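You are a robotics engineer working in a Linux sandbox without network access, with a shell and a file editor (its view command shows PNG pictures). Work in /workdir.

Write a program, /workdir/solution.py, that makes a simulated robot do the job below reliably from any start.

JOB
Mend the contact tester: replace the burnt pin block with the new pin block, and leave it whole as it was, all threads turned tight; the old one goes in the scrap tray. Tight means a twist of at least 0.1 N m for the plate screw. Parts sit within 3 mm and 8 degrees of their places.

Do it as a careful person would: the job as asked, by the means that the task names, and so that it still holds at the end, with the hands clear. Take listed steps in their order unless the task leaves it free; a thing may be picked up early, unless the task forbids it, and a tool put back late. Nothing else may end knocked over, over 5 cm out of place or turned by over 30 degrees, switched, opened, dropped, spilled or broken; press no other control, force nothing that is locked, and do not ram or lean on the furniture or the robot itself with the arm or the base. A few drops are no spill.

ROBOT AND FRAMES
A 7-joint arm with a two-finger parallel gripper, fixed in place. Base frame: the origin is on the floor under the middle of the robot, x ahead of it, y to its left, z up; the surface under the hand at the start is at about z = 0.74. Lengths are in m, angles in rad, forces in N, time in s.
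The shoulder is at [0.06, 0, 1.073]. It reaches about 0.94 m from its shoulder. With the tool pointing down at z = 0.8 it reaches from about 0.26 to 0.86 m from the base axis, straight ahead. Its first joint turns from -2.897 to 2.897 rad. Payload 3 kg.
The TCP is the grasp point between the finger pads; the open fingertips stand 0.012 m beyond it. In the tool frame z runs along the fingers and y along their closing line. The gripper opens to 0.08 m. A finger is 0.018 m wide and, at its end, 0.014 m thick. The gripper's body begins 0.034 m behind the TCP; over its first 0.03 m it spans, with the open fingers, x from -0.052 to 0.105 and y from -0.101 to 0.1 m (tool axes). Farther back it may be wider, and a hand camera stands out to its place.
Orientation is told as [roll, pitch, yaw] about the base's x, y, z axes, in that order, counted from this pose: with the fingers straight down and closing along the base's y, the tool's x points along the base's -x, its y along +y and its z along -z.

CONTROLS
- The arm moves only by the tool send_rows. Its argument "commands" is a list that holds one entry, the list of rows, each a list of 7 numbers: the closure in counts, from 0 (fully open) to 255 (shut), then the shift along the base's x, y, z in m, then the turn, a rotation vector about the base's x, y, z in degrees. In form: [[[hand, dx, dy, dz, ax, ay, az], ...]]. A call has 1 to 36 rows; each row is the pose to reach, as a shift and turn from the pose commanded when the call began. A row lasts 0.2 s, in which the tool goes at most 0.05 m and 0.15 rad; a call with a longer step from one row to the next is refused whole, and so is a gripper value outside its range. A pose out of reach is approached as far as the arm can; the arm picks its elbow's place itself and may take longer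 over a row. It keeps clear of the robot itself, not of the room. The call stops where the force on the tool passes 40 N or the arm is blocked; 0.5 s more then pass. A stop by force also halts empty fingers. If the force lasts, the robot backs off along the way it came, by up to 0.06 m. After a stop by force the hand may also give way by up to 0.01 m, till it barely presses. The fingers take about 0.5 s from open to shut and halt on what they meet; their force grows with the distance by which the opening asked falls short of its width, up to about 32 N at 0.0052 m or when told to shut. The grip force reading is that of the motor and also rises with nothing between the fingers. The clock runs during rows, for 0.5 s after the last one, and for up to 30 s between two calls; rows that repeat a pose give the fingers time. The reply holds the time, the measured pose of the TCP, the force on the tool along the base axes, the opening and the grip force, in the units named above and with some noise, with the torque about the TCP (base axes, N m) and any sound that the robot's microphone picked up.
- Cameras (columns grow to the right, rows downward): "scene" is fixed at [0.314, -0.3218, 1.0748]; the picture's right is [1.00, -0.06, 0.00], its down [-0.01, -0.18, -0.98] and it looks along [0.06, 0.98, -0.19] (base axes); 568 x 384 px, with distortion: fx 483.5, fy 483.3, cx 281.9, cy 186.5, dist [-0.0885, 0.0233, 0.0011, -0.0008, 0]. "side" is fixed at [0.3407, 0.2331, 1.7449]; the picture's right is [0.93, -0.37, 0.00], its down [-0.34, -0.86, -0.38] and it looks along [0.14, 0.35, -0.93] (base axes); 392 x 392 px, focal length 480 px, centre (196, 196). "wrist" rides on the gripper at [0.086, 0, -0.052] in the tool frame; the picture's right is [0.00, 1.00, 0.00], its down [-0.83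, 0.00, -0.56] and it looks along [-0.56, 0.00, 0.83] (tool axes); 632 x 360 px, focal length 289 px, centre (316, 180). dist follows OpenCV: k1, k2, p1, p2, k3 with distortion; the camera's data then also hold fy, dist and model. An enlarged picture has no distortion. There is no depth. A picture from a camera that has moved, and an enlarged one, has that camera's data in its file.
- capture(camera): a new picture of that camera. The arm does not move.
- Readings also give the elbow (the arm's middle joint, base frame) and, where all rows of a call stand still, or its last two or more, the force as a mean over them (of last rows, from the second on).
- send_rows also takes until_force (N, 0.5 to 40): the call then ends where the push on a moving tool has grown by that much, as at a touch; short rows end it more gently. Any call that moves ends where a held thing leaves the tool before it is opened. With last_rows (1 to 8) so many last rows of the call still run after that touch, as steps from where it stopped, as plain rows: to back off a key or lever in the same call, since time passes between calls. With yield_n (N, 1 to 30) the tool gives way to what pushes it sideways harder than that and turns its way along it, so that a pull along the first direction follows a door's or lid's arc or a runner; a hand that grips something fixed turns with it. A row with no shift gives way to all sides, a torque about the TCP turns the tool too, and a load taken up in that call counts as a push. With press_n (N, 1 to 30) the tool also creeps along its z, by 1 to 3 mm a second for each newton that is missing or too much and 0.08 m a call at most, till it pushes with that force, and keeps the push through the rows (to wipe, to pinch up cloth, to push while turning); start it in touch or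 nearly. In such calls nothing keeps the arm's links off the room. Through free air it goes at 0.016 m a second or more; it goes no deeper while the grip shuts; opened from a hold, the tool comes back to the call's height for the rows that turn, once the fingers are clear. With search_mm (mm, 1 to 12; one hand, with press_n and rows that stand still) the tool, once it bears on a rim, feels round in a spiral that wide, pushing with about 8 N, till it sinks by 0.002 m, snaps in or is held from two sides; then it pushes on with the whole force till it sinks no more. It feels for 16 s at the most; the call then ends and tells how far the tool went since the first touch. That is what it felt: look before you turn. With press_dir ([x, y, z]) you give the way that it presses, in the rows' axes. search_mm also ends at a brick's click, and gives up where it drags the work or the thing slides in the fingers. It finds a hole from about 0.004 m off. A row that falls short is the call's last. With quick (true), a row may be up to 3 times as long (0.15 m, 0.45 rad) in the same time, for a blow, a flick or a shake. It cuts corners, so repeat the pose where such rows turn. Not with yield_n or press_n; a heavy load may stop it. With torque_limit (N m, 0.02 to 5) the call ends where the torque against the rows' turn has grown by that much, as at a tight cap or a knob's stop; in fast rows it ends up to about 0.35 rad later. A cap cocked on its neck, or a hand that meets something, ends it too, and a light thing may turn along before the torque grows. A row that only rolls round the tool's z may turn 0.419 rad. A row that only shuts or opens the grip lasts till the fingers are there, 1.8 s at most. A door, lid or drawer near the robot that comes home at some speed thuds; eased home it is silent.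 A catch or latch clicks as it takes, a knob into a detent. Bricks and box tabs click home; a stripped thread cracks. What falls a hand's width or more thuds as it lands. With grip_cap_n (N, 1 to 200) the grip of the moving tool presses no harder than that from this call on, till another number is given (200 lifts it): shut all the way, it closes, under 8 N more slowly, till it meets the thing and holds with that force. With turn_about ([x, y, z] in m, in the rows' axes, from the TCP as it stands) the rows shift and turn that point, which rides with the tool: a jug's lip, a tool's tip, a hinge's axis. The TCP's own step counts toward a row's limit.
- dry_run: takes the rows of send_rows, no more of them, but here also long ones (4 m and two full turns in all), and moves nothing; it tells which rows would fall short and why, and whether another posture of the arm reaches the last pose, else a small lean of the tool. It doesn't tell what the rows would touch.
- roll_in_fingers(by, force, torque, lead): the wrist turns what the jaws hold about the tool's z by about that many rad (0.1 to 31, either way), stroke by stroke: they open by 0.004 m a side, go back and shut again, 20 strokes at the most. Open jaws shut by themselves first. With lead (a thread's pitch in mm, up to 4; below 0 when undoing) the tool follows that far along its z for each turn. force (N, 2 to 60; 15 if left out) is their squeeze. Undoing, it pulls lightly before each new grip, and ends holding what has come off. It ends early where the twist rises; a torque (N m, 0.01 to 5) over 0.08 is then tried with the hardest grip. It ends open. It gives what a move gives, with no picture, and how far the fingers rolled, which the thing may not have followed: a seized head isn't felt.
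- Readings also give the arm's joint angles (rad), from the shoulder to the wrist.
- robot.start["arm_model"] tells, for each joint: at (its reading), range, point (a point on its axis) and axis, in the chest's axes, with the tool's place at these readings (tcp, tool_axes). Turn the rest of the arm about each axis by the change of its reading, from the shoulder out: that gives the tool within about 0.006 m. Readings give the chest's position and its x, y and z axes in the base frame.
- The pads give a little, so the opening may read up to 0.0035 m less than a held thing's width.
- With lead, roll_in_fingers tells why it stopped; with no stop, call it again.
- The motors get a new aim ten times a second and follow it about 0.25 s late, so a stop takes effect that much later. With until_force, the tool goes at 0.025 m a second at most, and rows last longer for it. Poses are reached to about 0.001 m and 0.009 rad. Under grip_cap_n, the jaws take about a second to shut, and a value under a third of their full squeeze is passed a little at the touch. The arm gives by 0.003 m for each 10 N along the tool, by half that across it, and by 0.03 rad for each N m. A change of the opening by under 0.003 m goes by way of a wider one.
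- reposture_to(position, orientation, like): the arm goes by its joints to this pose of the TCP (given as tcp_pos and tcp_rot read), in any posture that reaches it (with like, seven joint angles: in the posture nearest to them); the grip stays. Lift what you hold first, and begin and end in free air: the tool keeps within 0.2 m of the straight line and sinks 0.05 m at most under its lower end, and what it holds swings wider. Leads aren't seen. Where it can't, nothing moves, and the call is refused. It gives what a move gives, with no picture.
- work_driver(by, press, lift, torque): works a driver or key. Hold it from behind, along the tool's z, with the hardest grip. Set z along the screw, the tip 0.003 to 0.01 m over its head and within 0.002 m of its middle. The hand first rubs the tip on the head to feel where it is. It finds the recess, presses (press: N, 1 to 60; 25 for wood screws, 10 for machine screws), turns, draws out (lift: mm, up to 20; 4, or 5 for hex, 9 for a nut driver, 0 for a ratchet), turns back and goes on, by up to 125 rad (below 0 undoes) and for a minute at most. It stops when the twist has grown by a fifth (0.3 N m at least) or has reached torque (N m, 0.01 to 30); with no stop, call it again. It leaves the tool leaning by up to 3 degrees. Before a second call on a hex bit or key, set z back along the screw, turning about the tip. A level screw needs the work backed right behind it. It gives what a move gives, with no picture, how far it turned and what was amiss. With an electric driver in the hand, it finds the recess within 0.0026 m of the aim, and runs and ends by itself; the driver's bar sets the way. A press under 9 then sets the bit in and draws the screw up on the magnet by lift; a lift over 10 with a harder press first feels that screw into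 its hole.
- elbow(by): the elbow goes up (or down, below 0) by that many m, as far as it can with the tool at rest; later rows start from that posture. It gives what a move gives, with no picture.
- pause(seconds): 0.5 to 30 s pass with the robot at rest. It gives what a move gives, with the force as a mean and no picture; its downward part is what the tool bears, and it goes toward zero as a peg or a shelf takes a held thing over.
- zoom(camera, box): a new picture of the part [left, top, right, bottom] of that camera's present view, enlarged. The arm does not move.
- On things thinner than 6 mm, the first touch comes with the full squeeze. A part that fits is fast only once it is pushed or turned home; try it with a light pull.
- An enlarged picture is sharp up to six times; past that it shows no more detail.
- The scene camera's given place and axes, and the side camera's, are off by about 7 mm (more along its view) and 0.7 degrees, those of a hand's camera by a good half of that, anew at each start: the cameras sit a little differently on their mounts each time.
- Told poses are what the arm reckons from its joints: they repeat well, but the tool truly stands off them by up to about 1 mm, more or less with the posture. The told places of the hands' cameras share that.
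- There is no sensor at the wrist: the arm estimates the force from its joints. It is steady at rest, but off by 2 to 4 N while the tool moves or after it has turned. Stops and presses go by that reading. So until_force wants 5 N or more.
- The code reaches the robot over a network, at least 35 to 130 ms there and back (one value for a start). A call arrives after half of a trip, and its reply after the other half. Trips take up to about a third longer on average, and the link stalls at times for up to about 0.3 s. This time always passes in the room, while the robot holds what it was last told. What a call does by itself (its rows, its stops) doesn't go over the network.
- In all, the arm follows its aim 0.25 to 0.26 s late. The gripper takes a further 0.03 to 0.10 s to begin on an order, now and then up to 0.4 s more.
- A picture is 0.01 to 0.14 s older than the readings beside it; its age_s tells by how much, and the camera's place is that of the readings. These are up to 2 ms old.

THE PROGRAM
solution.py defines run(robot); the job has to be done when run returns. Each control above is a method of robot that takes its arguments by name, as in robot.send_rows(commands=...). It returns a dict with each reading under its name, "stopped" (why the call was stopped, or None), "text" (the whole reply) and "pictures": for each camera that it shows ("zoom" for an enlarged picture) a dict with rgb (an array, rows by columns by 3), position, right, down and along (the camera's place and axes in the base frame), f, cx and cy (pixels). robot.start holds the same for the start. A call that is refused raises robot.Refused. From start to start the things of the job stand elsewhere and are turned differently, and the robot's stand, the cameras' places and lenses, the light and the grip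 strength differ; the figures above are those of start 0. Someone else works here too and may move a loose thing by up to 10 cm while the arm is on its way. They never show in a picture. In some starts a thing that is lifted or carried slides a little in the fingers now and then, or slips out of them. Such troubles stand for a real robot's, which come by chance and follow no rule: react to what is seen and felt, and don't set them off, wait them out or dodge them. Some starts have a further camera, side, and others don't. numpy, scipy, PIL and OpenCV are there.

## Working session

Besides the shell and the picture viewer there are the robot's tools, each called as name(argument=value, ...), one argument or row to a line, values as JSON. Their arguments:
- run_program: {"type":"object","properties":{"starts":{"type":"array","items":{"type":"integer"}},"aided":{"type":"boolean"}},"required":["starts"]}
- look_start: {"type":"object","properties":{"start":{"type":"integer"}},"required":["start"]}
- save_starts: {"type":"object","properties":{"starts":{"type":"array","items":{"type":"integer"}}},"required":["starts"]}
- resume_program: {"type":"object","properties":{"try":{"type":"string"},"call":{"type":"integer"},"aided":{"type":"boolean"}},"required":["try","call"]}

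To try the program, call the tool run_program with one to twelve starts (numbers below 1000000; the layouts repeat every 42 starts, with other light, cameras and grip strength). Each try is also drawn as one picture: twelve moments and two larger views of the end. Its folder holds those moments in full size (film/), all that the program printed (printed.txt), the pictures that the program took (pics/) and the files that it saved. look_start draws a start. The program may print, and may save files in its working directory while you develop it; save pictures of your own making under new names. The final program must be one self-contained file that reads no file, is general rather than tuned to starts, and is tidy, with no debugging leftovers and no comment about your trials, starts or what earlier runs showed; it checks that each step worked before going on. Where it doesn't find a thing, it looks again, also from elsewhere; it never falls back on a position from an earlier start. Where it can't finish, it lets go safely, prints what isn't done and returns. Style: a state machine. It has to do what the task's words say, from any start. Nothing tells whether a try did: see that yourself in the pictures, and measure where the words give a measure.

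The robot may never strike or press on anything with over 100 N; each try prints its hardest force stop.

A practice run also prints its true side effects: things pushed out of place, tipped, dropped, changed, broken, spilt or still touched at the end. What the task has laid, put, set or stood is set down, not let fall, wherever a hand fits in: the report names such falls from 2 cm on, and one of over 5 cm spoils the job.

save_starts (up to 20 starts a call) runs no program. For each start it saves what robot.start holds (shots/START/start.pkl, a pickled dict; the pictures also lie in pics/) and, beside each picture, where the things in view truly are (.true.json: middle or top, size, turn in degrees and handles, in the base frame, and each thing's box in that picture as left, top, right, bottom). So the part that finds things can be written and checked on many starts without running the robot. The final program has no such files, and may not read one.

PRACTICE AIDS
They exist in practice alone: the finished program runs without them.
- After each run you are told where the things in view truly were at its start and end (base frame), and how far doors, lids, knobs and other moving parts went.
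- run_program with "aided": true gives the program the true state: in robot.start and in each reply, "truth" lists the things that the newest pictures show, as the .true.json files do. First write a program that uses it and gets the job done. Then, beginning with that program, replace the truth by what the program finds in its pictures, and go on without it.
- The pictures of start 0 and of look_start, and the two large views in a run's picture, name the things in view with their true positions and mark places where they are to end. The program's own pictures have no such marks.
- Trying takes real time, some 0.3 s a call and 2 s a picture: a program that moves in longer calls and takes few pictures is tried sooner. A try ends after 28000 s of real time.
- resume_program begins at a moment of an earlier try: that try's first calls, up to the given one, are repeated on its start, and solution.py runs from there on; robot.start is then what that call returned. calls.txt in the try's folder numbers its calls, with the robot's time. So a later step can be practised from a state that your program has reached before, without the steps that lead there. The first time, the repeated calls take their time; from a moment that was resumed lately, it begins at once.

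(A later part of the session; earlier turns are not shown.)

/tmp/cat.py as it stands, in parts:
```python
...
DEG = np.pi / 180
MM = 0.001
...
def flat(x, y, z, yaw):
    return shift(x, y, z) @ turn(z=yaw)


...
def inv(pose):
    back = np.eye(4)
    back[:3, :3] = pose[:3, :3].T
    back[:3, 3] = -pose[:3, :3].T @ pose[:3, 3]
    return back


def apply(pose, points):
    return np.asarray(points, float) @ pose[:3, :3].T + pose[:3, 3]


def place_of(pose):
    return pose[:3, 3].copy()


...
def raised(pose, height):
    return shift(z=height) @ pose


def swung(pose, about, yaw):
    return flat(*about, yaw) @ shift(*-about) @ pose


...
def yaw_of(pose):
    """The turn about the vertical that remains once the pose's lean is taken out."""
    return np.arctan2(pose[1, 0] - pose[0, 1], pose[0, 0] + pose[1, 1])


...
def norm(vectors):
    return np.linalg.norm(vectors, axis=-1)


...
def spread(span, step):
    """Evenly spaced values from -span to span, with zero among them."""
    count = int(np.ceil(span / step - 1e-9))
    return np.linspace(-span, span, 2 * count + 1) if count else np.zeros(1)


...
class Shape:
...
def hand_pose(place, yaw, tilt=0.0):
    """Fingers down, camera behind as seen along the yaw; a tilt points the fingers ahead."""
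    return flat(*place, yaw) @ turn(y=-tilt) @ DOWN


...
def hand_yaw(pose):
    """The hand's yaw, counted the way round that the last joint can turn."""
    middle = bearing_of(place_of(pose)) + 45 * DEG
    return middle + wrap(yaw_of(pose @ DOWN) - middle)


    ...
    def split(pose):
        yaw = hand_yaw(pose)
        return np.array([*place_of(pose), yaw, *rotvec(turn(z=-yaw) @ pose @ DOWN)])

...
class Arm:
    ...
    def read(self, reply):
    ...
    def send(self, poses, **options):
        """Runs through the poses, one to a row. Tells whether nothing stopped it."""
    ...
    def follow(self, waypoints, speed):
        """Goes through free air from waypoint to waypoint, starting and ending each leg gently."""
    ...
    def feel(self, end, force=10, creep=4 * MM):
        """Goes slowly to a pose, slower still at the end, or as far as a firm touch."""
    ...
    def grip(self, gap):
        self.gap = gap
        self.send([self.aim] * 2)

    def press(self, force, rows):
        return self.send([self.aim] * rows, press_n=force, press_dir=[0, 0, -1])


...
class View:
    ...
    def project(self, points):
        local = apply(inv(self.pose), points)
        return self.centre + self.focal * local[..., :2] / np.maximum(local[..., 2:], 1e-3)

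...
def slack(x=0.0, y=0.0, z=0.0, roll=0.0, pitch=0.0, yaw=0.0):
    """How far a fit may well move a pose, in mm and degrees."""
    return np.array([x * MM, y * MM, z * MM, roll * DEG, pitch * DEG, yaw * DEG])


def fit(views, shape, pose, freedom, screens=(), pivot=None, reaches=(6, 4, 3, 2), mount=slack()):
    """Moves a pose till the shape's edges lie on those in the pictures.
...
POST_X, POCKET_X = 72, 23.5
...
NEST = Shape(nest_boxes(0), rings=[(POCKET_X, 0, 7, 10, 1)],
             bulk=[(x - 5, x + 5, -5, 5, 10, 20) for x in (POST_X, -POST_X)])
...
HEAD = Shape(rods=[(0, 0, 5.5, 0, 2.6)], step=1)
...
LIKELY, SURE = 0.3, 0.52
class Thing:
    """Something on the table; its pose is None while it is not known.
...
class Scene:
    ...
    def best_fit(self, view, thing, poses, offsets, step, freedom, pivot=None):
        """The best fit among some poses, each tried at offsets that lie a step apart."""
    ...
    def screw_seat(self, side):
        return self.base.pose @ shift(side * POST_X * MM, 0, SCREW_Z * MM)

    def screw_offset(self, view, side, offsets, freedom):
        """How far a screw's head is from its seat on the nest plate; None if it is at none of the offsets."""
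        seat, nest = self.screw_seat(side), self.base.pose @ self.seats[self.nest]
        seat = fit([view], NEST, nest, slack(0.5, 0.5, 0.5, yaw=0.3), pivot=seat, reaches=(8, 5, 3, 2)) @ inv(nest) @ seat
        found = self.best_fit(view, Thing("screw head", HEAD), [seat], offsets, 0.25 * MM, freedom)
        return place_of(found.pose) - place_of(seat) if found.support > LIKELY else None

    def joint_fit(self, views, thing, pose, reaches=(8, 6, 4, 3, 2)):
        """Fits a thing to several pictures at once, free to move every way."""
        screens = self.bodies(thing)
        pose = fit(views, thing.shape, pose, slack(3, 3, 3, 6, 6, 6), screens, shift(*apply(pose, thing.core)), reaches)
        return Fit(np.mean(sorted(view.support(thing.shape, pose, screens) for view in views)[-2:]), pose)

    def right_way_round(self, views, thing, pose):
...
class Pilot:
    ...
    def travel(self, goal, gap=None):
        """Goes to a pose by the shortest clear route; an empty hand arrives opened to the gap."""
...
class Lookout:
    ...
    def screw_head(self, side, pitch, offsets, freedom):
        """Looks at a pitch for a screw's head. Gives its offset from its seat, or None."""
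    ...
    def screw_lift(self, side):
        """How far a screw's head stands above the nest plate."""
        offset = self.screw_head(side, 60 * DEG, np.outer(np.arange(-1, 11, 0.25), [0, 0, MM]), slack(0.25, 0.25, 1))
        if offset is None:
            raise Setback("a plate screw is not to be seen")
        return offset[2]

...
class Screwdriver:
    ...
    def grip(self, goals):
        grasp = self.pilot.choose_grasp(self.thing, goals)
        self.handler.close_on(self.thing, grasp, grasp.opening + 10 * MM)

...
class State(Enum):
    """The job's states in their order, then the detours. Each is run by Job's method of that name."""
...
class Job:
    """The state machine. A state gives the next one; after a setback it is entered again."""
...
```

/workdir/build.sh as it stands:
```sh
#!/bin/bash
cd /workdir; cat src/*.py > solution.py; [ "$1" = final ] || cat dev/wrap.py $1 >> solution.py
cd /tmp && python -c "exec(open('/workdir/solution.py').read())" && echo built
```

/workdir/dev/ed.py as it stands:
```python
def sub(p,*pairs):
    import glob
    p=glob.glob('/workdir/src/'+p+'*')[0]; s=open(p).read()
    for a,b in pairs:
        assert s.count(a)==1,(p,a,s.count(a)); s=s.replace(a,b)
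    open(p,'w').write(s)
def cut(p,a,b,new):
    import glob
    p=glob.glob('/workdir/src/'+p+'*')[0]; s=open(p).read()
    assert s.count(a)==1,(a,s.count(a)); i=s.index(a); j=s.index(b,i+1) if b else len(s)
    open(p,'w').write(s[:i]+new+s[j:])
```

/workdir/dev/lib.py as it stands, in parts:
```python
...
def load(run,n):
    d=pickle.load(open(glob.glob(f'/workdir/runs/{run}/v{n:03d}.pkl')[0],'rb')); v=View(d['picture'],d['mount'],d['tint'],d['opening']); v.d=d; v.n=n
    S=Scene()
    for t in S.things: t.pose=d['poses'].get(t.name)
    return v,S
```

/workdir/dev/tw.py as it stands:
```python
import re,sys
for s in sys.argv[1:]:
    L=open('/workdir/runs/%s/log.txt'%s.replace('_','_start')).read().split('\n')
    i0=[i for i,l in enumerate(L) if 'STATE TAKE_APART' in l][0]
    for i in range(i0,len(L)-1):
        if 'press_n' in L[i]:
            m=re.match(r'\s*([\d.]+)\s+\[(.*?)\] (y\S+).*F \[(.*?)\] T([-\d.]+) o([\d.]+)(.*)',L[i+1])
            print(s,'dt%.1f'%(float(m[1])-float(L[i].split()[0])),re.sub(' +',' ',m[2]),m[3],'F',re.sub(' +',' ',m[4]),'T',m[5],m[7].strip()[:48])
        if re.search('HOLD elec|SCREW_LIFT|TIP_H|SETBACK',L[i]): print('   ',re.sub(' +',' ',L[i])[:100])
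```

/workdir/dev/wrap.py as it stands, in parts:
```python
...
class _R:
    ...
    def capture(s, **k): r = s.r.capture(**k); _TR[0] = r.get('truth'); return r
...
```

View /workdir/pics/a.png

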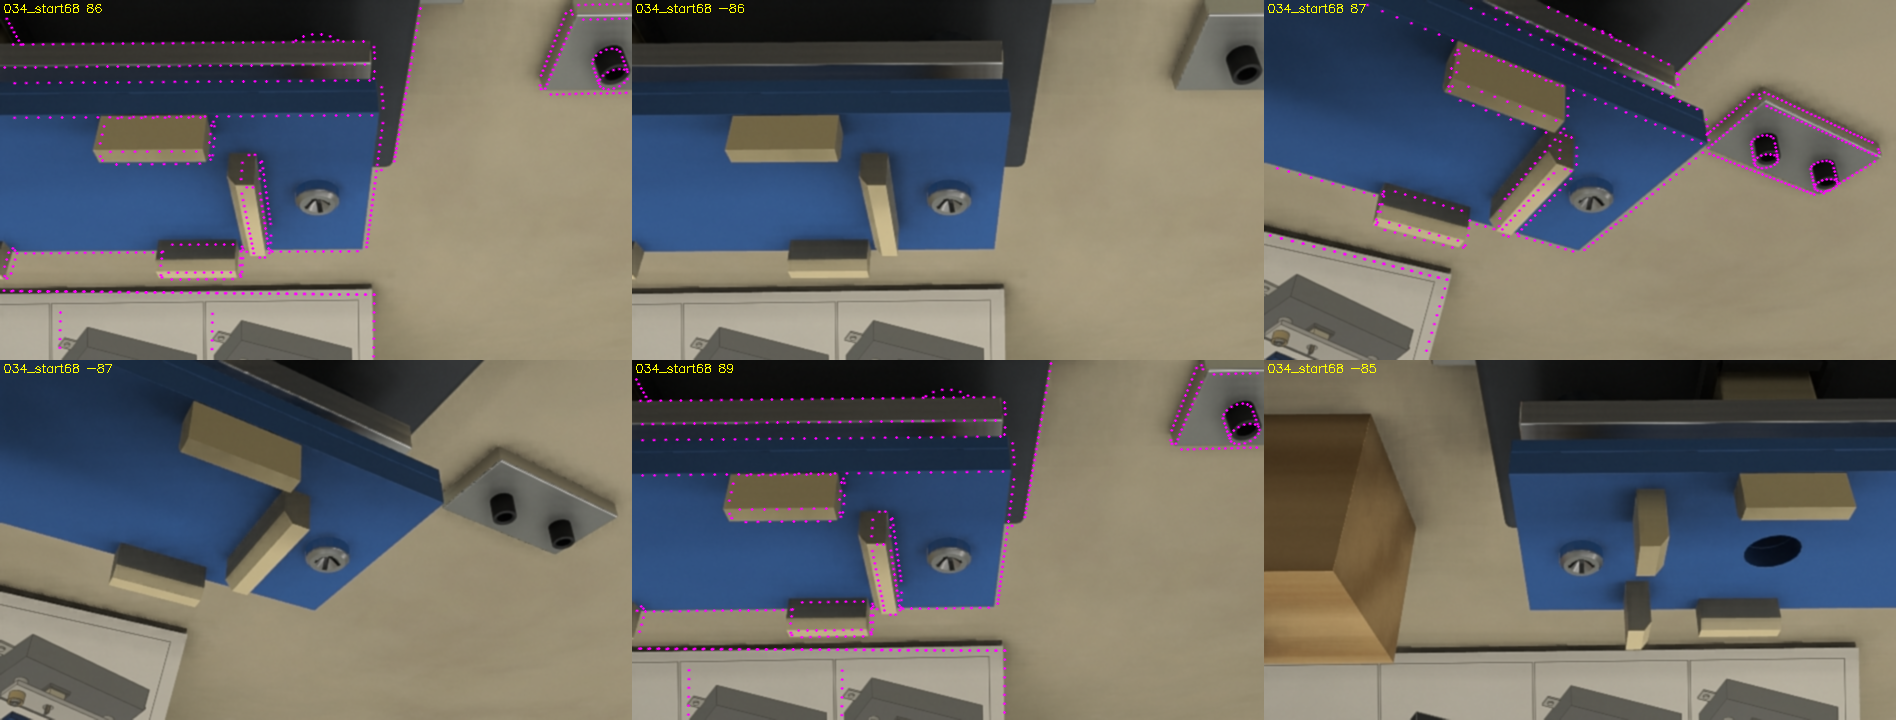

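```bash
cd /workdir/dev; cat > /tmp/e.py <<'E'
from ed import *
cut('50','    def screw_offset','    def joint_fit','''    def screw_offset(self, view, side, offsets, freedom):
        """How far a screw's head is from its seat on the nest plate; None if it is at none of the offsets.

        The offsets and the freedom count ahead of the camera, to its left and up.
        """
        seat, nest = self.screw_seat(side), self.base.pose @ self.seats[self.nest]
        seen = fit([view], NEST, nest, slack(0.5, 0.5, 0.5, yaw=0.3), pivot=seat, reaches=(8, 5, 3, 2))
        seat = flat(*place_of(seen @ inv(nest) @ seat), hand_yaw(view.tool))
        found = self.best_fit(view, Thing("screw head", HEAD), [seat], offsets @ seat[:3, :3].T, 0.25 * MM,
                              freedom, seat)
        return place_of(found.pose) - place_of(seat) if found.support > LIKELY else None

''')
sub('65',('''        offset = self.screw_head(side, 60 * DEG, np.outer(np.arange(-1, 11, 0.25), [0, 0, MM]), slack(0.25, 0.25, 1))
''','''        offsets = np.array(list(product([0], spread(2, 0.25), np.arange(-1, 11, 0.25)))) * MM
        offset = self.screw_head(side, 60 * DEG, offsets, slack(0.25, 1, 1))
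'''))
E
PYTHONPATH=. python /tmp/e.py
cat > /tmp/t.py <<'E'
from lib import *
import re
offsets = np.array(list(product([0], spread(2, 0.25), np.arange(-1, 11, 0.25)))) * MM
for d in sorted(glob.glob('/workdir/runs/034_*')):
    out=[]
    for m in re.finditer(r'FIT (\d+) screw head (\S+)',open(d+'/log.txt').read()):
        v,S=load(os.path.basename(d),int(m[1]))
        if np.arccos(-v.pose[2,2])<45*DEG: continue
        side=min((1,-1),key=lambda s:norm(v.project(place_of(S.screw_seat(s)))-v.size/2))
        sup=[]; bf=S.best_fit
        def f(*a,**k): r=bf(*a,**k); sup.append(r.support); return r
        S.best_fit=f
        o=S.screw_offset(v,side,offsets,slack(.25,1,1))
        out.append('%s>%.2f:%s'%(m[2],sup[0],'None' if o is None else '%.1f'%(o[2]/MM)))
    print(d[-2:],*out)
E
PYTHONPATH=. timeout 300 python /tmp/t.py; cd ..; ./L 034_66 'TIP|SETBACK|HOLD|STATE' | head -40
```

```text
 2.8 FIND_TESTER => STATE MAP_TABLE
 6.7 MAP_TABLE => STATE CALIBRATE cpu3.7
 26.8 CALIBRATE => STATE FIND_NEW_BLOCK cpu2.0
 53.0 FIND_NEW_BLOCK => STATE UNDO_SCREWS cpu6.6
 102.4 HOLD electric driver [ 1.5 -0. -0.5] [ 0. -0.7 -0. ] origin [-1.1 -0.2 0. ]
 109.3 TIP_HEIGHT ('0.54', '[71.1 1.4 89.9] y105.0 l[0.4 0.2]', 0.02)
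 110.9 TIP_HEIGHT ('0.24', '[71.2 1. 89.6] y104.9 l[0.3 0.1]', -0.13)
 112.5 TIP_HEIGHT ('3.24', '[71.3 1. 92.6] y104.9 l[ 0.2 -0. ]', -0.17)
 114.1 TIP_HEIGHT ('5.94', '[71.6 1.1 95.3] y104.9 l[0.3 0.1]', -0.05)
 115.8 TIP_HEIGHT ('5.94', '[71.7 0.8 95.3] y104.9 l[0.3 0. ]', 0.0)
 124.2 UNDO_SCREWS => STATE UNDO_SCREWS cpu3.0
 126.9 HOLD electric driver [0.1 0. 0. ] [ 0.1 -0.3 0. ] origin [-0.8 -0.2 0.2]
 133.8 TIP_HEIGHT ('2.93', '[-71.6 -0.3 92.3] y120.3 l[-0. -0.2]', 0.01)
 135.4 TIP_HEIGHT ('2.93', '[-71.9 -0.5 92.3] y120.4 l[-0. -0.2]', 0.08)
 137.0 TIP_HEIGHT ('2.93', '[-71.7 -0.3 92.3] y120.4 l[ 0. -0.3]', 0.15)
 145.4 SETBACK the screw did not come up
 146.7 HOLD electric driver [ 0. -0. -0.] [-0.1 0. 0. ] origin [ 0.1 0.3 -0. ]
 153.8 TIP_HEIGHT ('2.66', '[-72. -0. 92.1] y119.9 l[-0.1 -0.1]', -0.18)
 155.4 TIP_HEIGHT ('-0.35', '[-72.8 1.6 89. ] y119.9 l[0.4 0. ]', -0.33)
 157.0 TIP_HEIGHT ('2.85', '[-72.7 1.3 92.2] y119.9 l[0.3 0. ]', -0.34)
 158.6 TIP_HEIGHT ('5.55', '[-72.6 1.4 94.9] y119.9 l[0.4 0.1]', -0.24)
 160.2 TIP_HEIGHT ('5.55', '[-72.7 1.2 94.9] y119.9 l[0.3 0. ]', -0.19)
 168.7 UNDO_SCREWS => STATE STOW_DRIVER
 173.6 HOLD electric driver [-0. -0. -0.] [-0.1 -0.1 0. ] origin [-0.3 0.4 0. ]
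 197.7 STOW_DRIVER => STATE CHECK_LOOSE
 202.6 CHECK_LOOSE => STATE SET_TO_DRIVE
 264.0 SET_TO_DRIVE => STATE TAKE_APART cpu3.4
 287.8 HOLD nest plate [ 0.1 0.1 -0.6] [0.3 0.2 0.3] origin [ 0.2 0. -0.6]
 307.3 TAKE_APART => STATE TAKE_APART cpu1.4
 331.0 HOLD first spacer [-3.3 -0. 2.2] [-0. 4.4 0. ] origin [-2.3 -0. 2.1]
 345.9 TAKE_APART => STATE TAKE_APART cpu1.0
 369.5 HOLD second spacer [-0.1 0. 0.4] [ 0. -0.1 0. ] origin [-0.2 0. 0.4]
 383.7 TAKE_APART => STATE TAKE_APART
 412.2 HOLD keeper plate [-0.2 -0.1 0.5] [ 0. -0.2 0.1] origin [-0.2 -0.1 0.5]
 426.1 TAKE_APART => STATE SCRAP_BURNT_BLOCK cpu1.4
 446.5 SETBACK the burnt pin block is no longer in the fingers
 501.0 HOLD burnt pin block [ 0.2 -0.1 -0.8] [ 0. 1.2 -0. ] origin [ 0.6 -0.1 -0.8]
 516.6 SCRAP_BURNT_BLOCK => STATE PUT_TOGETHER cpu9.9
 535.4 HOLD new pin block [ 0.1 -0. -0.2] [-0.1 1.1 0.1] origin [ 0.5 0. -0.2]
 551.5 PUT_TOGETHER => STATE PUT_TOGETHER cpu1.3Traceback (most recent call last):
  File "/tmp/t.py", line 1, in <module>
    from lib import *
  File "/workdir/dev/lib.py", line 3, in <module>
    open('/tmp/cat.py','w').write(_src(99)); exec(compile(_src(99),'/tmp/cat.py','exec'))
                                             ~~~~^^^^^^^^^^^^^^^^^^^^^^^^^^^^^^^^^^^^^^^^
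  File "/tmp/cat.py", line 12, in <module>
    import cv2
ModuleNotFoundError: No module named 'cv2'
```

```bash
cd /workdir/dev; cat > P <<'E'
#!/bin/bash
cd /workdir/dev; PYTHONPATH=.:$PYTHONPATH timeout ${T:-500} python "$@"
E
chmod +x P; ./P /tmp/t.py
```

```text
60 0.75>0.76:6.0 0.80>0.78:6.2 0.73>0.70:6.0 0.78>0.76:6.1 0.81>0.87:-0.0 0.80>0.79:0.0
62 0.66>0.65:6.1 0.76>0.74:5.9 0.72>0.65:6.1 0.68>0.69:5.9 0.78>0.75:0.2 0.76>0.68:-0.2
64 0.63>0.72:6.1 0.72>0.74:6.1 0.72>0.70:6.4 0.76>0.78:6.5 0.76>0.77:0.5 0.80>0.82:0.7
65 0.63>0.72:6.3 0.70>0.76:6.1 0.70>0.74:6.4 0.80>0.80:6.5 0.80>0.82:0.5 0.84>0.81:0.4
66 0.68>0.70:6.1 0.78>0.78:6.0 0.73>0.75:5.9 0.81>0.78:6.0 0.79>0.83:-0.0 0.74>0.82:0.1
67 0.79>0.78:6.0 0.79>0.74:6.0 0.79>0.74:6.1 0.85>0.78:5.9 0.73>0.77:0.1 0.81>0.82:-0.1
68 0.72>0.72:6.0 0.78>0.80:5.9 0.58>0.72:6.1 0.12>0.70:6.0 0.40>0.61:6.5 0.75>0.85:0.1 0.08>0.82:-0.0 0.21>0.84:0.6 0.81>0.86:0.2 0.38>0.82:-0.1
69 0.70>0.69:6.1 0.70>0.76:6.1 0.27>0.69:5.7 0.65>0.68:5.7 0.74>0.81:6.6 0.32>0.78:0.1 0.82>0.78:0.6
70 0.58>0.60:5.8 0.74>0.76:6.2 0.64>0.70:6.3 0.70>0.66:5.8 0.83>0.78:0.0 0.67>0.82:-0.0
71 0.65>0.57:6.0 0.68>0.68:5.9 0.59>0.59:5.8 0.74>0.76:6.0 0.74>0.85:-0.1 0.87>0.83:-0.0
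72 0.70>0.67:6.1 0.68>0.74:6.1 0.70>0.73:5.9 0.70>0.66:6.0 0.77>0.73:-0.2 0.77>0.79:-0.2
73 0.68>0.64:5.9 0.75>0.70:6.1 0.59>0.68:6.0 0.74>0.80:6.2 0.50>0.72:0.0 0.80>0.77:0.1
```

```bash
cd /workdir; for s in 71 64 60 73; do echo == $s; python dev/tw.py 034_$s | cut -c1-170; done
```

```text
== 71
     447.4 SETBACK the new pin block is no longer in the fingers
     702.5 HOLD electric driver [ 2. -0. -0.3] [ 0.1 -0.6 -0. ] origin [-0.2 -0.3 -0.3]
034_71 dt1.8  71.4 1.9 294.9 y105.2 F -2. -0.4 2.6 T 0.11 
     708.5 TIP_HEIGHT ('6.74', '[71.8 -0.2 96.1] y-74.8 l[0.1 0.1]', 0.11) cpu0.0
034_71 dt4.7  71.7 2.5 290.1 y103.4 F -1.4 0. 7.8 T 0.00 
     713.2 TIP_HEIGHT ('1.94', '[71.9 -0.1 91.3] y-76.6 l[-0.1 0.1]', 0.0) cpu0.0
034_71 dt2.7  70.8 1.4 287.3 y103.4 F -1.8 -1.6 -1.2 T 0.03 stopped in row 11: the force on the tool passed 
     715.9 TIP_HEIGHT ('-0.87', '[71.1 0.7 88.5] y-76.6 l[0.5 0.1]', 0.03) cpu0.0
034_71 dt3.2  70.9 2.6 286.1 y103.3 F -1.2 2. -3.  T -0.16 stopped in row 11: the force on the tool passed 
     719.1 TIP_HEIGHT ('-2.07', '[70.9 2.3 87.3] y-76.7 l[0.6 0.1]', -0.16) cpu0.0
     726.5 HOLD electric driver [-0.1 -0.2 -4.2] [ 0.1 1.1 -0.1] origin [ 3.9 -0.6 -4.3]
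034_71 dt1.8 -73.7 1.6 292.  y119.8 F -1.4 -0.7 0.9 T 0.02 
     733.6 TIP_HEIGHT ('8.06', '[-71.7 -0.4 97.5] y-60.1 l[-0. -0.2]', 0.02) cpu0.0
034_71 dt4.7 -73.4 3. 286.3 y118.0 F  0.2 -0.8 7.7 T -0.07 
     738.3 TIP_HEIGHT ('2.36', '[-71.6 1.3 91.8] y-62.0 l[ 0.1 -0.1]', -0.07) cpu0.0
034_71 dt3.2 -73.8 0.9 284.1 y118.1 F -0.5 -2.3 -3.7 T -0.13 stopped in row 11: the force on the tool passed 
     741.5 TIP_HEIGHT ('0.15', '[-72.9 -0.1 89.5] y-61.8 l[0.3 0.1]', -0.13) cpu0.0
034_71 dt2.9 -74.5 2.2 281.5 y118.0 F -0.2 -0.6 -3.2 T -0.02 stopped in row 10: the force on the tool passed 
     744.4 TIP_HEIGHT ('-2.45', '[-73.2 1.3 86.9] y-62.0 l[ 0.3 -0. ]', -0.02) cpu0.0
     754.0 HOLD electric driver [ 0.1 -0.1 -1.7] [ 0.2 0.2 -0. ] origin [ 0.8 -0.6 -1.7]
== 64
     639.7 HOLD electric driver [ 1.2 -0.2 -0.8] [ 0.3 -0.7 -0. ] origin [-1.2 -1.3 -0.8]
034_64 dt1.7  71.2 1.5 295.5 y105.0 F -0.6 -0.2 2.5 T 0.01 
     645.2 TIP_HEIGHT ('7.17', '[70.8 0.3 96.6] y-75.0 l[0.1 0.3]', 0.01) cpu0.0
034_64 dt2.3  72. 1.2 293.6 y104.5 F -0.5 -0.7 -3.1 T 0.21 stopped in row 7: the torque grew by the amount 
     647.5 TIP_HEIGHT ('5.27', '[71.2 0.2 94.7] y-75.5 l[0.1 0.4]', 0.21) cpu0.0
034_64 dt4.6  71.4 2.5 288.4 y102.8 F  0.6 -2. 8.  T 0.49 
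     652.1 TIP_HEIGHT ('0.07', '[71.2 1.7 89.5] y-77.2 l[0.2 0.2]', 0.49) cpu0.0
034_64 dt5.8  70.7 1.5 283.1 y101.5 F -0.3 -1.3 -2.9 T 0.10 stopped in row 20: the force on the tool passed 
     657.9 TIP_HEIGHT ('-5.23', '[71.3 0.7 84.2] y-78.4 l[ 0.2 -0. ]', 0.1) cpu0.0
034_64 dt3.1  71.6 1.2 280.4 y101.3 F -0.1 -1.1 -3.7 T 0.02 stopped in row 14: the force on the tool passed 
     661.0 TIP_HEIGHT ('-7.93', '[71.6 1. 81.5] y-78.7 l[0.4 0.1]', 0.02) cpu0.0
     668.0 HOLD electric driver [-0.1 -0.1 -8.4] [-0.2 0.4 -0. ] origin [ 1.2 0.4 -8.4]
034_64 dt1.8 -72.8 1.8 286.8 y119.9 F -0.6 -0.2 1.4 T -0.20 
     673.7 TIP_HEIGHT ('6.89', '[-72.7 0.9 96.3] y-60.0 l[0.1 0.2]', -0.2) cpu0.0
034_64 dt4.5 -72.4 1.2 281.6 y118.2 F -0.1 -0.2 6.5 T -0.03 
     678.2 TIP_HEIGHT ('1.69', '[-72.2 1.1 91.1] y-61.7 l[0.3 0.2]', -0.03) cpu0.0
034_64 dt1.8 -72.4 1.9 280.1 y117.9 F  0. -0.5 -1.2 T -0.13 stopped in row 4: the torque grew by the amount 
     680.0 TIP_HEIGHT ('0.19', '[-71.9 1.3 89.6] y-62.0 l[0.1 0.1]', -0.13) cpu0.0
034_64 dt1.5 -73.1 2.6 279.4 y118.0 F -1. -0.3 -1.4 T -0.08 stopped in row 5: the torque grew by the amount 
     681.5 TIP_HEIGHT ('-0.52', '[-72.3 2.6 88.9] y-61.9 l[0.3 0. ]', -0.08) cpu0.0
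034_64 dt3.2 -72.6 2.2 275.8 y117.0 F  0.1 -0.9 -1.3 T -0.07 stopped in row 12: the torque grew by the amount
     684.7 TIP_HEIGHT ('-4.11', '[-71.8 2.2 85.3] y-63.0 l[0.3 0. ]', -0.07) cpu0.0
     694.0 HOLD electric driver [-0.6 -0.2 -3.3] [-0.3 0.1 -0.1] origin [-0.4 0.8 -3.3]
== 60
     654.6 HOLD electric driver [ 0.8 -0.1 -1.4] [-0.1 -0.5 -0. ] origin [-0.8 0.3 -1. ]
034_60 dt1.8  71.9 1.3 294.6 y105.1 F  0.5 -1.4 0.7 T 0.00 
     660.1 TIP_HEIGHT ('7.26', '[72.5 -0.3 96.7] y-74.9 l[-0.1 -0.1]', 0.0) cpu0.0
034_60 dt4.5  72. 1.4 290.4 y103.1 F -0.7 -1.5 6.3 T 0.07 
     664.6 TIP_HEIGHT ('3.05', '[72.6 0.2 92.5] y-76.9 l[-0. -0.1]', 0.07) cpu0.0
034_60 dt3.3  71.1 0.4 287.8 y102.5 F  0. -0.6 -0.8 T 0.14 stopped in row 14: the torque grew by the amount
     667.9 TIP_HEIGHT ('0.45', '[71.8 0.6 89.9] y-77.5 l[ 0.4 -0.1]', 0.14) cpu0.0
034_60 dt1.7  72. 2.5 287.7 y102.4 F -2. -1.2 1.1 T 0.07 stopped in row 5: the torque grew by the amount 
     669.6 TIP_HEIGHT ('0.35', '[72.2 2.3 89.7] y-77.6 l[0.3 0. ]', 0.07) cpu0.0
034_60 dt2.9  71. 0.6 285.8 y102.6 F -0.2 -0.8 1.3 T 0.00 stopped in row 6: the torque grew by the amount 
     672.5 TIP_HEIGHT ('-1.55', '[71.5 -0.1 87.9] y-77.4 l[ 0.1 -0.1]', 0.0) cpu0.0
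     679.6 HOLD electric driver [-0.5 -0.1 -1.9] [ 0.2 -0.2 -0. ] origin [-1.4 -0.7 -1.7]
034_60 dt1.7 -72.9 0.7 291.6 y119.8 F 0. 0.4 2.3 T 0.07 
     685.0 TIP_HEIGHT ('6.21', '[-73. 0.8 95.6] y-60.1 l[0.2 0.2]', 0.07) cpu0.0
034_60 dt4.6 -72.7 0.7 286.1 y117.8 F 0. 0.4 7.9 T -0.01 
     689.6 TIP_HEIGHT ('0.71', '[-72.9 0.8 90.1] y-62.2 l[0.2 0.2]', -0.01) cpu0.0
034_60 dt1.0 -73. 0.7 285.  y118.2 F -1.3 -0.6 -2.5 T -0.05 stopped in row 3: the torque grew by the amount 
     690.6 TIP_HEIGHT ('-0.39', '[-72.9 1.2 89. ] y-61.7 l[0.4 0.2]', -0.05) cpu0.0
034_60 dt2.2 -73.2 1.2 282.7 y118.2 F -1.1 0.3 -1.7 T 0.00 stopped in row 7: the torque grew by the amount 
     692.8 TIP_HEIGHT ('-2.69', '[-73.8 2.1 86.7] y-61.8 l[0.5 0.3]', 0.0) cpu0.0
034_60 dt1.5 -73.5 0.5 281.6 y119.1 F -0.2 -0.1 -3.3 T 0.45 stopped in row 5: the torque grew by the amount 
     694.3 TIP_HEIGHT ('-3.79', '[-73.7 1.4 85.6] y-60.8 l[0.5 0.2]', 0.45) cpu0.0
034_60 dt5.0 -73.7 1.1 282.  y116.5 F 0. 1. 8.2 T 0.06 click
     699.3 TIP_HEIGHT ('-3.38', '[-73.6 3.4 86. ] y-63.4 l[0.9 0.2]', 0.06) cpu0.0
     709.6 HOLD electric driver [-1.7 -0. -5.5] [ 0.1 1.3 -0. ] origin [ 2.8 -0.3 -6.5]
== 73
     692.3 HOLD electric driver [ 0.8 0.1 -0.6] [ 0.2 -0.4 0.1] origin [-0.6 -0.5 -0.6]
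034_73 dt1.8  72. 1.1 294.2 y90.3 F 1.4 1.2 2.2 T -0.17 
     698.2 TIP_HEIGHT ('6.60', '[72.3 0.9 96. ] y-89.7 l[ 0.3 -0.1]', -0.17) cpu0.0
034_73 dt4.6  72.1 1.8 289.7 y88.3 F -1.5 -0.5 6.6 T -0.06 
     702.8 TIP_HEIGHT ('2.10', '[72.4 1.2 91.5] y-91.7 l[ 0.2 -0.1]', -0.06) cpu0.0
034_73 dt2.6  71.9 1.2 287.  y88.1 F  0.6 1.1 -4.2 T 0.02 stopped in row 10: the torque grew by the amount
     705.4 TIP_HEIGHT ('-0.60', '[71.9 1.6 88.8] y-92.0 l[ 0.5 -0. ]', 0.02) cpu0.0
034_73 dt2.3  71.5 1.3 287.3 y88.4 F -1.8 0. -2.3 T -0.18 stopped in row 7: the force on the tool passed i
     707.7 TIP_HEIGHT ('-0.29', '[72.2 2.7 89.1] y-91.6 l[ 0.8 -0.3]', -0.18) cpu0.0
     715.0 HOLD electric driver [ 0.1 -0.1 -1.4] [-0. 0.6 -0.1] origin [ 2.1 -0. -1.4]
034_73 dt1.9 -72.5 1.9 293.  y105.1 F -0.6 -0.1 2.6 T 0.01 
     720.4 TIP_HEIGHT ('6.75', '[-72.2 0.8 96.1] y-74.9 l[0. 0.]', 0.01) cpu0.0
034_73 dt5.8 -73.3 1.5 286.8 y103.2 F -1.2 -0.3 6.9 T 0.11 
     726.2 TIP_HEIGHT ('0.55', '[-72.4 0.9 89.9] y-76.8 l[ 0.2 -0.2]', 0.11) cpu0.0
034_73 dt1.5 -71.7 2. 286.9 y103.6 F -0.8 1.3 -2.7 T -0.03 stopped in row 3: the force on the tool passed i
     727.7 TIP_HEIGHT ('0.64', '[-72.1 1.4 90. ] y-76.4 l[0.2 0.2]', -0.03) cpu0.0
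034_73 dt2.8 -73.1 2.8 284.9 y104.2 F 0.3 1. 0.6 T 0.59 stopped in row 9: the torque grew by the amount 
     730.5 TIP_HEIGHT ('-1.36', '[-72.9 3.3 88. ] y-75.8 l[0.5 0. ]', 0.59) cpu0.0
034_73 dt4.3 -72.6 3.9 284.5 y102.3 F -0.9 0. 0.5 T 0.07 click stopped in row 16: the torque grew by the 
     734.8 TIP_HEIGHT ('-1.76', '[-72.6 4.5 87.6] y-77.7 l[0.6 0.1]', 0.07) cpu0.0
     744.4 HOLD electric driver [-0.4 -0.1 -1.7] [ 0.1 0.7 -0. ] origin [ 2.1 -0.4 -1.7]
```

```bash
cd /workdir; ls -t dev | tr '\n' ' '; echo; ls runs | sed 's/_start/:/' | tr '\n' ' '; echo; for f in dev/x[0-5].py; do echo "== $f"; head -c 1800 $f; done
```

```text
P t44.py x.py t43.py t42.py t41.py wrap.py x7.py x6.py t39.py t40.py t38.py t37.py t36.py t35.py t34.py t33.py t32.py x5.py t31.py t30.py x4.py t29.py t28.py t27.py t26.py x3.py mk.py t25.py t24.py e1.py NOTES.md t23.py t22.py t21.py t20.py t15.py t11.py t14.py t13.py t12.py t10.py tw.py x2.py t9.py t8.py x1.py show.py ed.py lib.py t4.py t7.py t6.py t5.py t3.py t2.py cal.pkl t1.py collect1.py p4.pkl m4.py xlib.py m3.py p2.pkl m2.py m1.py meas.py 
003:37 004:37 005:37 006:37 007:37 008:37 009:37 010:37 011:37 012:4 013:0 013:10 013:18 013:19 013:25 013:28 013:3 013:34 013:38 013:39 013:5 013:7 014:38 015:0 015:10 015:18 015:25 015:34 015:39 015:5 015:7 016:37 017:37 017:38 017:4 018:37 019:37 019:38 019:4 020:0 020:1 020:2 020:3 021:28 021:37 021:39 022:0 023:16 023:18 023:20 023:22 023:34 023:35 023:36 023:38 023:39 023:4 023:5 023:7 024:10 024:18 024:37 024:38 024:5 024:6 024:8 024:9 025:37 025:38 025:53 025:54 025:55 025:56 025:57 025:59 025:6 025:61 025:63 025:8 026:17 026:21 026:5 026:8 027:17 027:18 027:20 027:21 027:37 027:5 027:6 027:8 028:17 028:21 028:5 028:8 029:17 029:20 029:5 029:8 030:20 031:18 031:20 031:5 031:8 032:42 032:43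 032:44 032:45 032:46 032:47 032:48 032:49 032:50 032:51 032:52 032:58 033:0 033:1 033:16 033:17 033:18 033:2 033:3 033:5 033:6 033:7 033:8 033:9 034:60 034:62 034:64 034:65 034:66 034:67 034:68 034:69 034:70 034:71 034:72 034:73 
== dev/x1.py
def run(robot):
    _J[0]=j=Job(_R(robot)); j.find_tester(); a=j.arm; T=j.scene.base.pose
    P=T@hand_pose((0,0,.19),90*DEG); j.pilot.travel(P); a.bias=np.eye(4)
    ref=[None]
    def rd(r): return shift(*r['tcp_pos'])@turn(*Rotation.from_euler('xyz',r['tcp_rot']).as_rotvec())@DOWN
    def f(p): q=inv(ref[0])@p; return ' '.join('%5.2f'%x for x in np.r_[(place_of(p)-place_of(ref[0]))/MM,rotvec(p@inv(ref[0]))/DEG])
    def go(d,n=1,pic=True,hold=0):
        rows=[[0,*(np.array(d[:3])*MM*(i+1)/n).tolist(),0,0,d[3]*(i+1)/n] for i in range(n)]
        r=robot.send_rows(commands=[rows+rows[-1:]*hold]); p=rd(r)
        if ref[0] is None: ref[0]=p
        o='%-16s tcp %s'%(d,f(p))
        if pic:
            v=View(robot.capture(camera='wrist')['pictures']['wrist'],np.eye(4),j.eye.tint,.08)
            if len(ref)==1: ref.append(fit([v],WHOLE_TESTER,T,slack(9,9,9,2,2,2),reaches=(24,16,10,6,3,2,2)))
            q=fit([v],WHOLE_TESTER,ref[1],slack(9,9,9,0,0,2),reaches=(4,3,2))
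            o+=' | cam %s | err %s'%(f(v.tool),' '.join('%5.2f'%x for x in [*(place_of(q)-place_of(ref[1]))/MM,yaw_of(q@inv(ref[1]))/DEG]))
        print(o)
    go((0,0,0,0))
    for i in range(4): go((0,0,0,0),pic=False)
    for d in [(0,0,-.3,0),(0,0,.3,0),(.3,0,0,0),(-.3,0,0,0),(0,0,0,.2),(0,0,0,-.2)]: go(d)
    go((0,0,-10,0),6);go((0,0,0,0),pic=False);go((0,0,10,0),6);go((0,0,0,0),pic=False)
    go((0,10,0,0),3,hold=4);go((0,0,0,0),pic=False);go((0,-10,0,0),3,hold=4);go((0,0,0,0),pic=False)
== dev/x2.py

def _tight(self, side, attempt):
    arm, goal = self.arm, self.engage(side, attempt)
    arm.feel(raised(goal, (SCREW_TRAVEL + 1) * MM) @ inv(arm.hold), 8, creep=10 * MM)
    arm.press(self.TOUCH, 6)
    self.tip_height(goal); stops = 0
    for _ in range(8):
        tip = place_of(self.thing.pose)
        poses = [swung(arm.aim, tip, -k * (0.1 if side > 0 else 0.25) * DEG) for k in range(1, 21)]
        if not arm.send(poses, press_n=self.RUN, press_dir=[0, 0, -1], torque_limit=0.2 if side > 0 else 0.25): stops += 1
        self.tip_height(goal)
        if stops == 3: break
    self.handler.lift(25 * MM)
    self.lookout.check_hold()
Screwdriver.tighten = _tight
Job.find_new_block = lambda s: State.UNDO_SCREWS
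Job.take_apart = lambda s: State.TIGHTEN_SCREWS
def _rd(s):
    s.driver.put_back(s.driver.first_yaw); [s.lookout.screw_lift(k) for k in s.SIDES]; return State.DONE
Job.return_driver = _rd
== dev/x3.py

def _screws(j, tag):
    p = j.robot.start['pictures']['scene']
    j.robot.capture(camera='scene'); o = []
    for t in _TR[0] or []:
        if t['name'] in ('plate screw', 'nest plate'):
            o.append('%s %s t%s' % (t['name'][:1], apply(inv(j.scene.base.pose), t['centre']) / MM, t['tilt']))
    _log('SCREWS', tag, *sorted(o))
    return [t for t in _TR[0] or [] if t['name'] == 'plate screw' and (t['tilt'] > 9 or t['centre'][2] > .8305)]
def x_nest(way):
    Job.find_new_block = lambda s: State.UNDO_SCREWS
    def go(j):
        S, arm, H = j.scene, j.arm, j.handler
        goal = S.base.pose @ S.seats[S.nest]
        H.take(S.nest, [(0, goal)]); j.lookout.check_hold()
        at = lambda x, y, z: goal @ shift(x * MM, y * MM, z * MM) @ inv(arm.hold)
        def down(x, y, z0, z1): arm.send([at(x, y, z) for z in np.arange(z0, z1 - .01, -1.0)])
        def spiral(z, r):
            n = 24; a = np.arange(1, n + 1) * np.pi / 4; rr = r * np.minimum(np.arange(1, n + 1) / 3, np.linspace(1.15, 0, n)).clip(0, 1)
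            arm.send([at(q * np.cos(b), q * np.sin(b), z) for q, b in zip(rr, a)])
        def up(): arm.follow([at(0, 0, 20)], 0.02)
        k = 0
        for off, wig in [(0, 0), (1, 0), (1.6, 0), (2.2, 2.5), (2.2, 0), (2.8, 2.5), (2.8, 1.5), (2.8, 0), (3.5, 2.5), (3.5, 0)]:
            k += 1; x, y = off * np.cos(way * k), off * np.sin(way * k)
            arm.follow([at(x, y, 13)], 0.03); down(x, y, 13, 8 if wig else 7)
            _screws(j, 'off %.1f' % off)
            arm.follow([at(0, 0, 8 if wig else 7)], 0.01)
            if wig: spiral(8, wig)
            down(0, 0, 7, 1)
            bad = _screws(j, ' seated wig %.1f' % wig)
            for wig in (0, 2.5, 3.5):
                if bad:
                    up(); _screws(j, '  lifted'); arm.follow([a== dev/x4.py

def _scr(j, tag):
    o = []
    for t in _TR[0] or []:
        if t['name'] == 'plate screw': o.append('%s t%s y%s' % (apply(inv(j.scene.base.pose), t['centre']) / MM, t['tilt'], t['yaw']))
    _log('TRUE', tag, *sorted(o))
_od = Screwdriver.drive
def _drive(s, start):
    r = _od(s, start); _J[0].robot.capture(camera='scene'); _scr(_J[0], (s.arm.stopped or 'free')[11:28]); return r
Screwdriver.drive = _drive
Screwdriver.STALLS = 4
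_oh = Lookout.screw_head
def _head(s, side): r = _oh(s, side); _scr(_J[0], 'head'); return r
Lookout.screw_head = _head
def x_lean(x, y):
    old, n = Handler.stir, []
    def stir(s, hand):
        n.append(1)
        if len(n) > 1: return old(s, hand)
        off = s.scene.base.pose[:3, :3] @ [x * MM, y * MM, 0]
        s.arm.follow([shift(*off) @ raised(hand, 5 * MM)], .02); s.arm.feel(shift(*off) @ raised(hand, -MM), 8, creep=.01); s.arm.follow([raised(hand, -MM)], .01)
    Handler.stir = stir
== dev/x5.py

def x_lead(seed):
    Job.find_new_block = lambda s: State.UNDO_SCREWS
    Lookout.screw_head = lambda s, side: np.array([0, 0, 6 * MM * (not _J[0].to_undo)])
    def go(j):
        S, arm, H = j.scene, j.arm, j.handler; R = np.random.default_rng(seed)
        goal = S.base.pose @ S.seats[S.nest]
        H.take(S.nest, [(0, goal)])
        at = lambda x, y, z: goal @ shift(x * MM, y * MM, z * MM) @ inv(arm.hold)
        for k in range(7):
            arm.follow([at(0, 0, 25)], 0.03); j.lookout.check_hold()
            for off, r in product((0, 1.2), (0, .8, 1.5)):
                a = R.uniform(0, 7); x, y = off * np.cos(a), off * np.sin(a)
                arm.follow([at(x, y, 14)], 0.02)
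                if r: arm.feel(at(x, y, 10.7), 8); H.wriggle(at(x, y, 8.2), r * MM, .12 * MM)
                arm.feel(at(x, y, 7.2), 8, creep=.01)
                j.robot.capture(camera='wrist'); T = _TR[0]
                n = [t for t in T if t['name'] == 'nest plate'][0]
                _log('TRIAL', off, r, *['%d,%d,%d' % (np.sign(apply(inv(goal), t['centre'])[0]), round((t['centre'][2] - n['centre'][2]) / MM), t['tilt']) for t in T if t['name'] == 'plate screw'])
                arm.feel(at(x, y, 14), 12, creep=0)
        H.lift(.04)
        return State.TAKE_APART
    Job.set_to_drive = go
    old = Job.take_apart
    def ta(j):
        S, arm, H = j.scene, j.arm, j.handler; R = np.random.default_rng(seed)
        if j.to_remove[0] is not S.keeper: return old(j)
        goal = S.base.pose @ S.seats[S.keeper]
        j.lookout.know(S.keeper)
        if not arm.held: H.take(S.keeper, [(0, goal)])
        at = lambda x, y, z: goal @ shift(x * MM, y * MM, z * MM) @ inv(arm.hold)
        for k in range(10):
            j.lookout.check_hold()
            a = R.uniform(0, 7); x, y = .7 
```

```bash
cd /workdir; for r in 026_17 026_21 027_37 027_6 025_37 025_6; do echo == $r; ./L $r 'TRUE' | tail -22 | cut -c1-110; done 2>/dev/null | head -90
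```

```text
== 026_17
== 026_21
== 027_37
 33.5 TRUE head [-71.3 0.6 82.1] t0 y-45.0 [72.9 0.5 82.1] t0 y-45.0
 35.5 TRUE head [-71.3 0.6 82.1] t0 y-45.0 [72.9 0.5 82.1] t0 y-45.0
 195.7 TRUE head [-71.3 0.6 88.1] t0 y6.0 [72.9 0.5 88.1] t0 y-163.0
 197.7 TRUE head [-71.3 0.6 88.1] t0 y6.0
 596.4 TRUE head [-71.3 0.6 88.1] t0 y6.0 [72.9 0.5 88.1] t0 y-162.0
 598.6 TRUE head [-71.3 0.6 88.1] t0 y6.0 [72.9 0.5 88.1] t0 y-162.0
 601.3 TRUE head [-71.3 0.6 88.1] t0 y6.0 [72.9 0.5 88.1] t0 y-162.0
 603.2 TRUE head [-71.3 0.6 88.1] t0 y6.0 [72.9 0.5 88.1] t0 y-162.0
 638.9 TRUE [-71.3 0.6 88.1] t0 y6.0 [72.9 0.5 82.1] t0 y-170.0
 640.2 TRUE row 4: the torque [-71.3 0.6 88.1] t0 y6.0 [72.9 0.5 82.1] t0 y132.0
 642.7 TRUE row 8: the torque [-71.3 0.6 88.1] t0 y6.0 [72.9 0.5 82.1] t0 y123.0
 644.3 TRUE row 4: the torque [-71.3 0.6 88.1] t0 y6.0 [72.9 0.5 82.1] t0 y121.0
 661.7 TRUE [-71.3 0.6 83.1] t0 y-133.0
 663.6 TRUE row 6: the torque [-71.3 0.6 82.1] t0 y-57.0
 665.3 TRUE row 5: the torque [-71.3 0.6 82.1] t0 y-63.0
 666.8 TRUE row 5: the torque [-71.3 0.6 82.1] t0 y-66.0
 668.5 TRUE row 5: the torque [-71.3 0.6 82.1] t0 y-71.0
 673.9 TRUE [-71.3 0.6 82.1] t0 y-88.0
 725.5 TRUE head [72.9 0.5 82.1] t0 y121.0
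 727.5 TRUE head [-71.3 0.6 82.1] t0 y-90.0
== 027_6
 36.8 TRUE head [-70.5 0.5 81.5] t0 y-45.0 [73. -0.5 81.5] t0 y-45.0
 39.1 TRUE head [-70.5 0.5 81.5] t0 y-45.0 [73. -0.5 81.5] t0 y-45.0
 198.9 TRUE head [-71.3 -0.2 87.5] t0 y-113.0 [73. -0.5 87.5] t0 y-164.0
 201.3 TRUE head [-71.3 -0.2 87.5] t0 y-113.0
 737.7 TRUE head [-70.5 0.5 87.5] t0 y-112.0 [73. -0.5 87.5] t0 y-165.0
 739.9 TRUE head [-70.5 0.5 87.5] t0 y-112.0 [73. -0.5 87.5] t0 y-165.0
 742.6 TRUE head [-70.5 0.5 87.5] t0 y-112.0 [73. -0.5 87.5] t0 y-165.0
 744.9 TRUE head [-70.5 0.5 87.5] t0 y-112.0 [73. -0.5 87.5] t0 y-165.0
 781.8 TRUE [-70.5 0.5 87.5] t0 y-112.0
 784.1 TRUE row 6: the torque [-70.5 0.5 87.5] t0 y-112.0
 785.6 TRUE row 4: the torque [-70.5 0.5 87.5] t0 y-112.0
 787.4 TRUE row 5: the torque [-70.5 0.5 87.5] t0 y-112.0
 806.1 TRUE 
 811.3 TRUE 
 812.8 TRUE row 4: the torque
 814.3 TRUE row 4: the torque
 923.7 TRUE head [73. -0.5 81.5] t0 y120.0
 925.8 TRUE head [-70.5 0.5 81.5] t0 y156.0
== 025_37
== 025_6
 40.4 TRUE head [-70.6 0.4 81.6] t0 y-45.0 [73. -0.5 81.6] t0 y-45.0
 45.9 TRUE head [-70.6 0.4 81.6] t0 y-45.0 [73. -0.5 81.6] t0 y-45.0
 203.7 TRUE head [-71.3 -0.3 87.6] t0 y38.0 [73. -0.5 87.6] t0 y-173.0
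 209.2 TRUE head [-71.3 -0.3 87.6] t0 y38.0
```

```bash
cd /workdir; cat > dev/x8.py <<'E'

def _true(j, name):
    out = []
    for cam in ('scene', 'wrist'):
        j.robot.capture(camera=cam)
        out = [t for t in _TR[0] or [] if t['name'] == name] or out
        if len(out) >= 1 + (name == 'plate screw'): break
    return out
def _yaws(j): return ' '.join(sorted('%+d:%s' % (np.sign(apply(inv(j.scene.base.pose), t['centre'])[0]), t['yaw']) for t in _true(j, 'plate screw')))
Job.find_new_block = lambda s: State.UNDO_SCREWS
Job.take_apart = lambda s: State.TIGHTEN_SCREWS
def _probe(j):
    S, arm, R = j.scene, j.arm, j.robot
    c = _true(j, 'cross screwdriver')
    c = np.array(c[0]['centre']) if c else apply(S.base.pose, (.2885, .07, 0))
    yaw = yaw_of(S.base.pose) + np.pi
    P = hand_pose((c[0], c[1], .914), yaw)
    j.pilot.travel(raised(P, .13), .06); arm.feel(P); arm.grip(0.0)
    print('opening', arm.opening)
    arm.feel(raised(P, .13), 20, creep=0)
    for side in (1, -1):
        head = apply(S.base.pose, (side * POST_X * MM, 0, 92 * MM))
        Q = hand_pose(head + [0, 0, .168 + .006], yaw - 50 * DEG)
        if side > 0: arm.follow([S.base.pose @ hand_pose((.28, -.09, .304), np.pi)], .1)
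        arm.follow([raised(Q, .035)], .08); arm.feel(Q, 8)
        print('side', side, 'before', _yaws(j))
        for tq in (0.1, 0.15):
            r = R.work_driver(by=1.0, press=20, lift=0, torque=tq); arm.lag = np.eye(4); arm.read(r)
            print(' wd', tq, _yaws(j), 'T', arm.twist, 'z %.1f' % ((arm.pose[2, 3] - head[2] - .168) / MM), r['text'][:330].replace('\n', ' '))
        arm.press(20, 6); o = []
        for k in range(26):
            tip = place_of(arm.pose)
            arm.send([swung(arm.aim, tip, 1.5 * DEG * min(n, 4)) for n in range(1, 8)], press_n=20, press_dir=[0, 0, -1])
            o.append('%.2f[%s]' % (arm.twist, ''.join(y[3:] for y in _yaws(j).split() if int(y[:2]) == side)))
        print(' undo', *o)
        arm.feel(raised(arm.pose, .035), 20, creep=0)
    return State.DONE
Job.inspect = _probe
E
./build.sh dev/x8.py
```

```text
built
```

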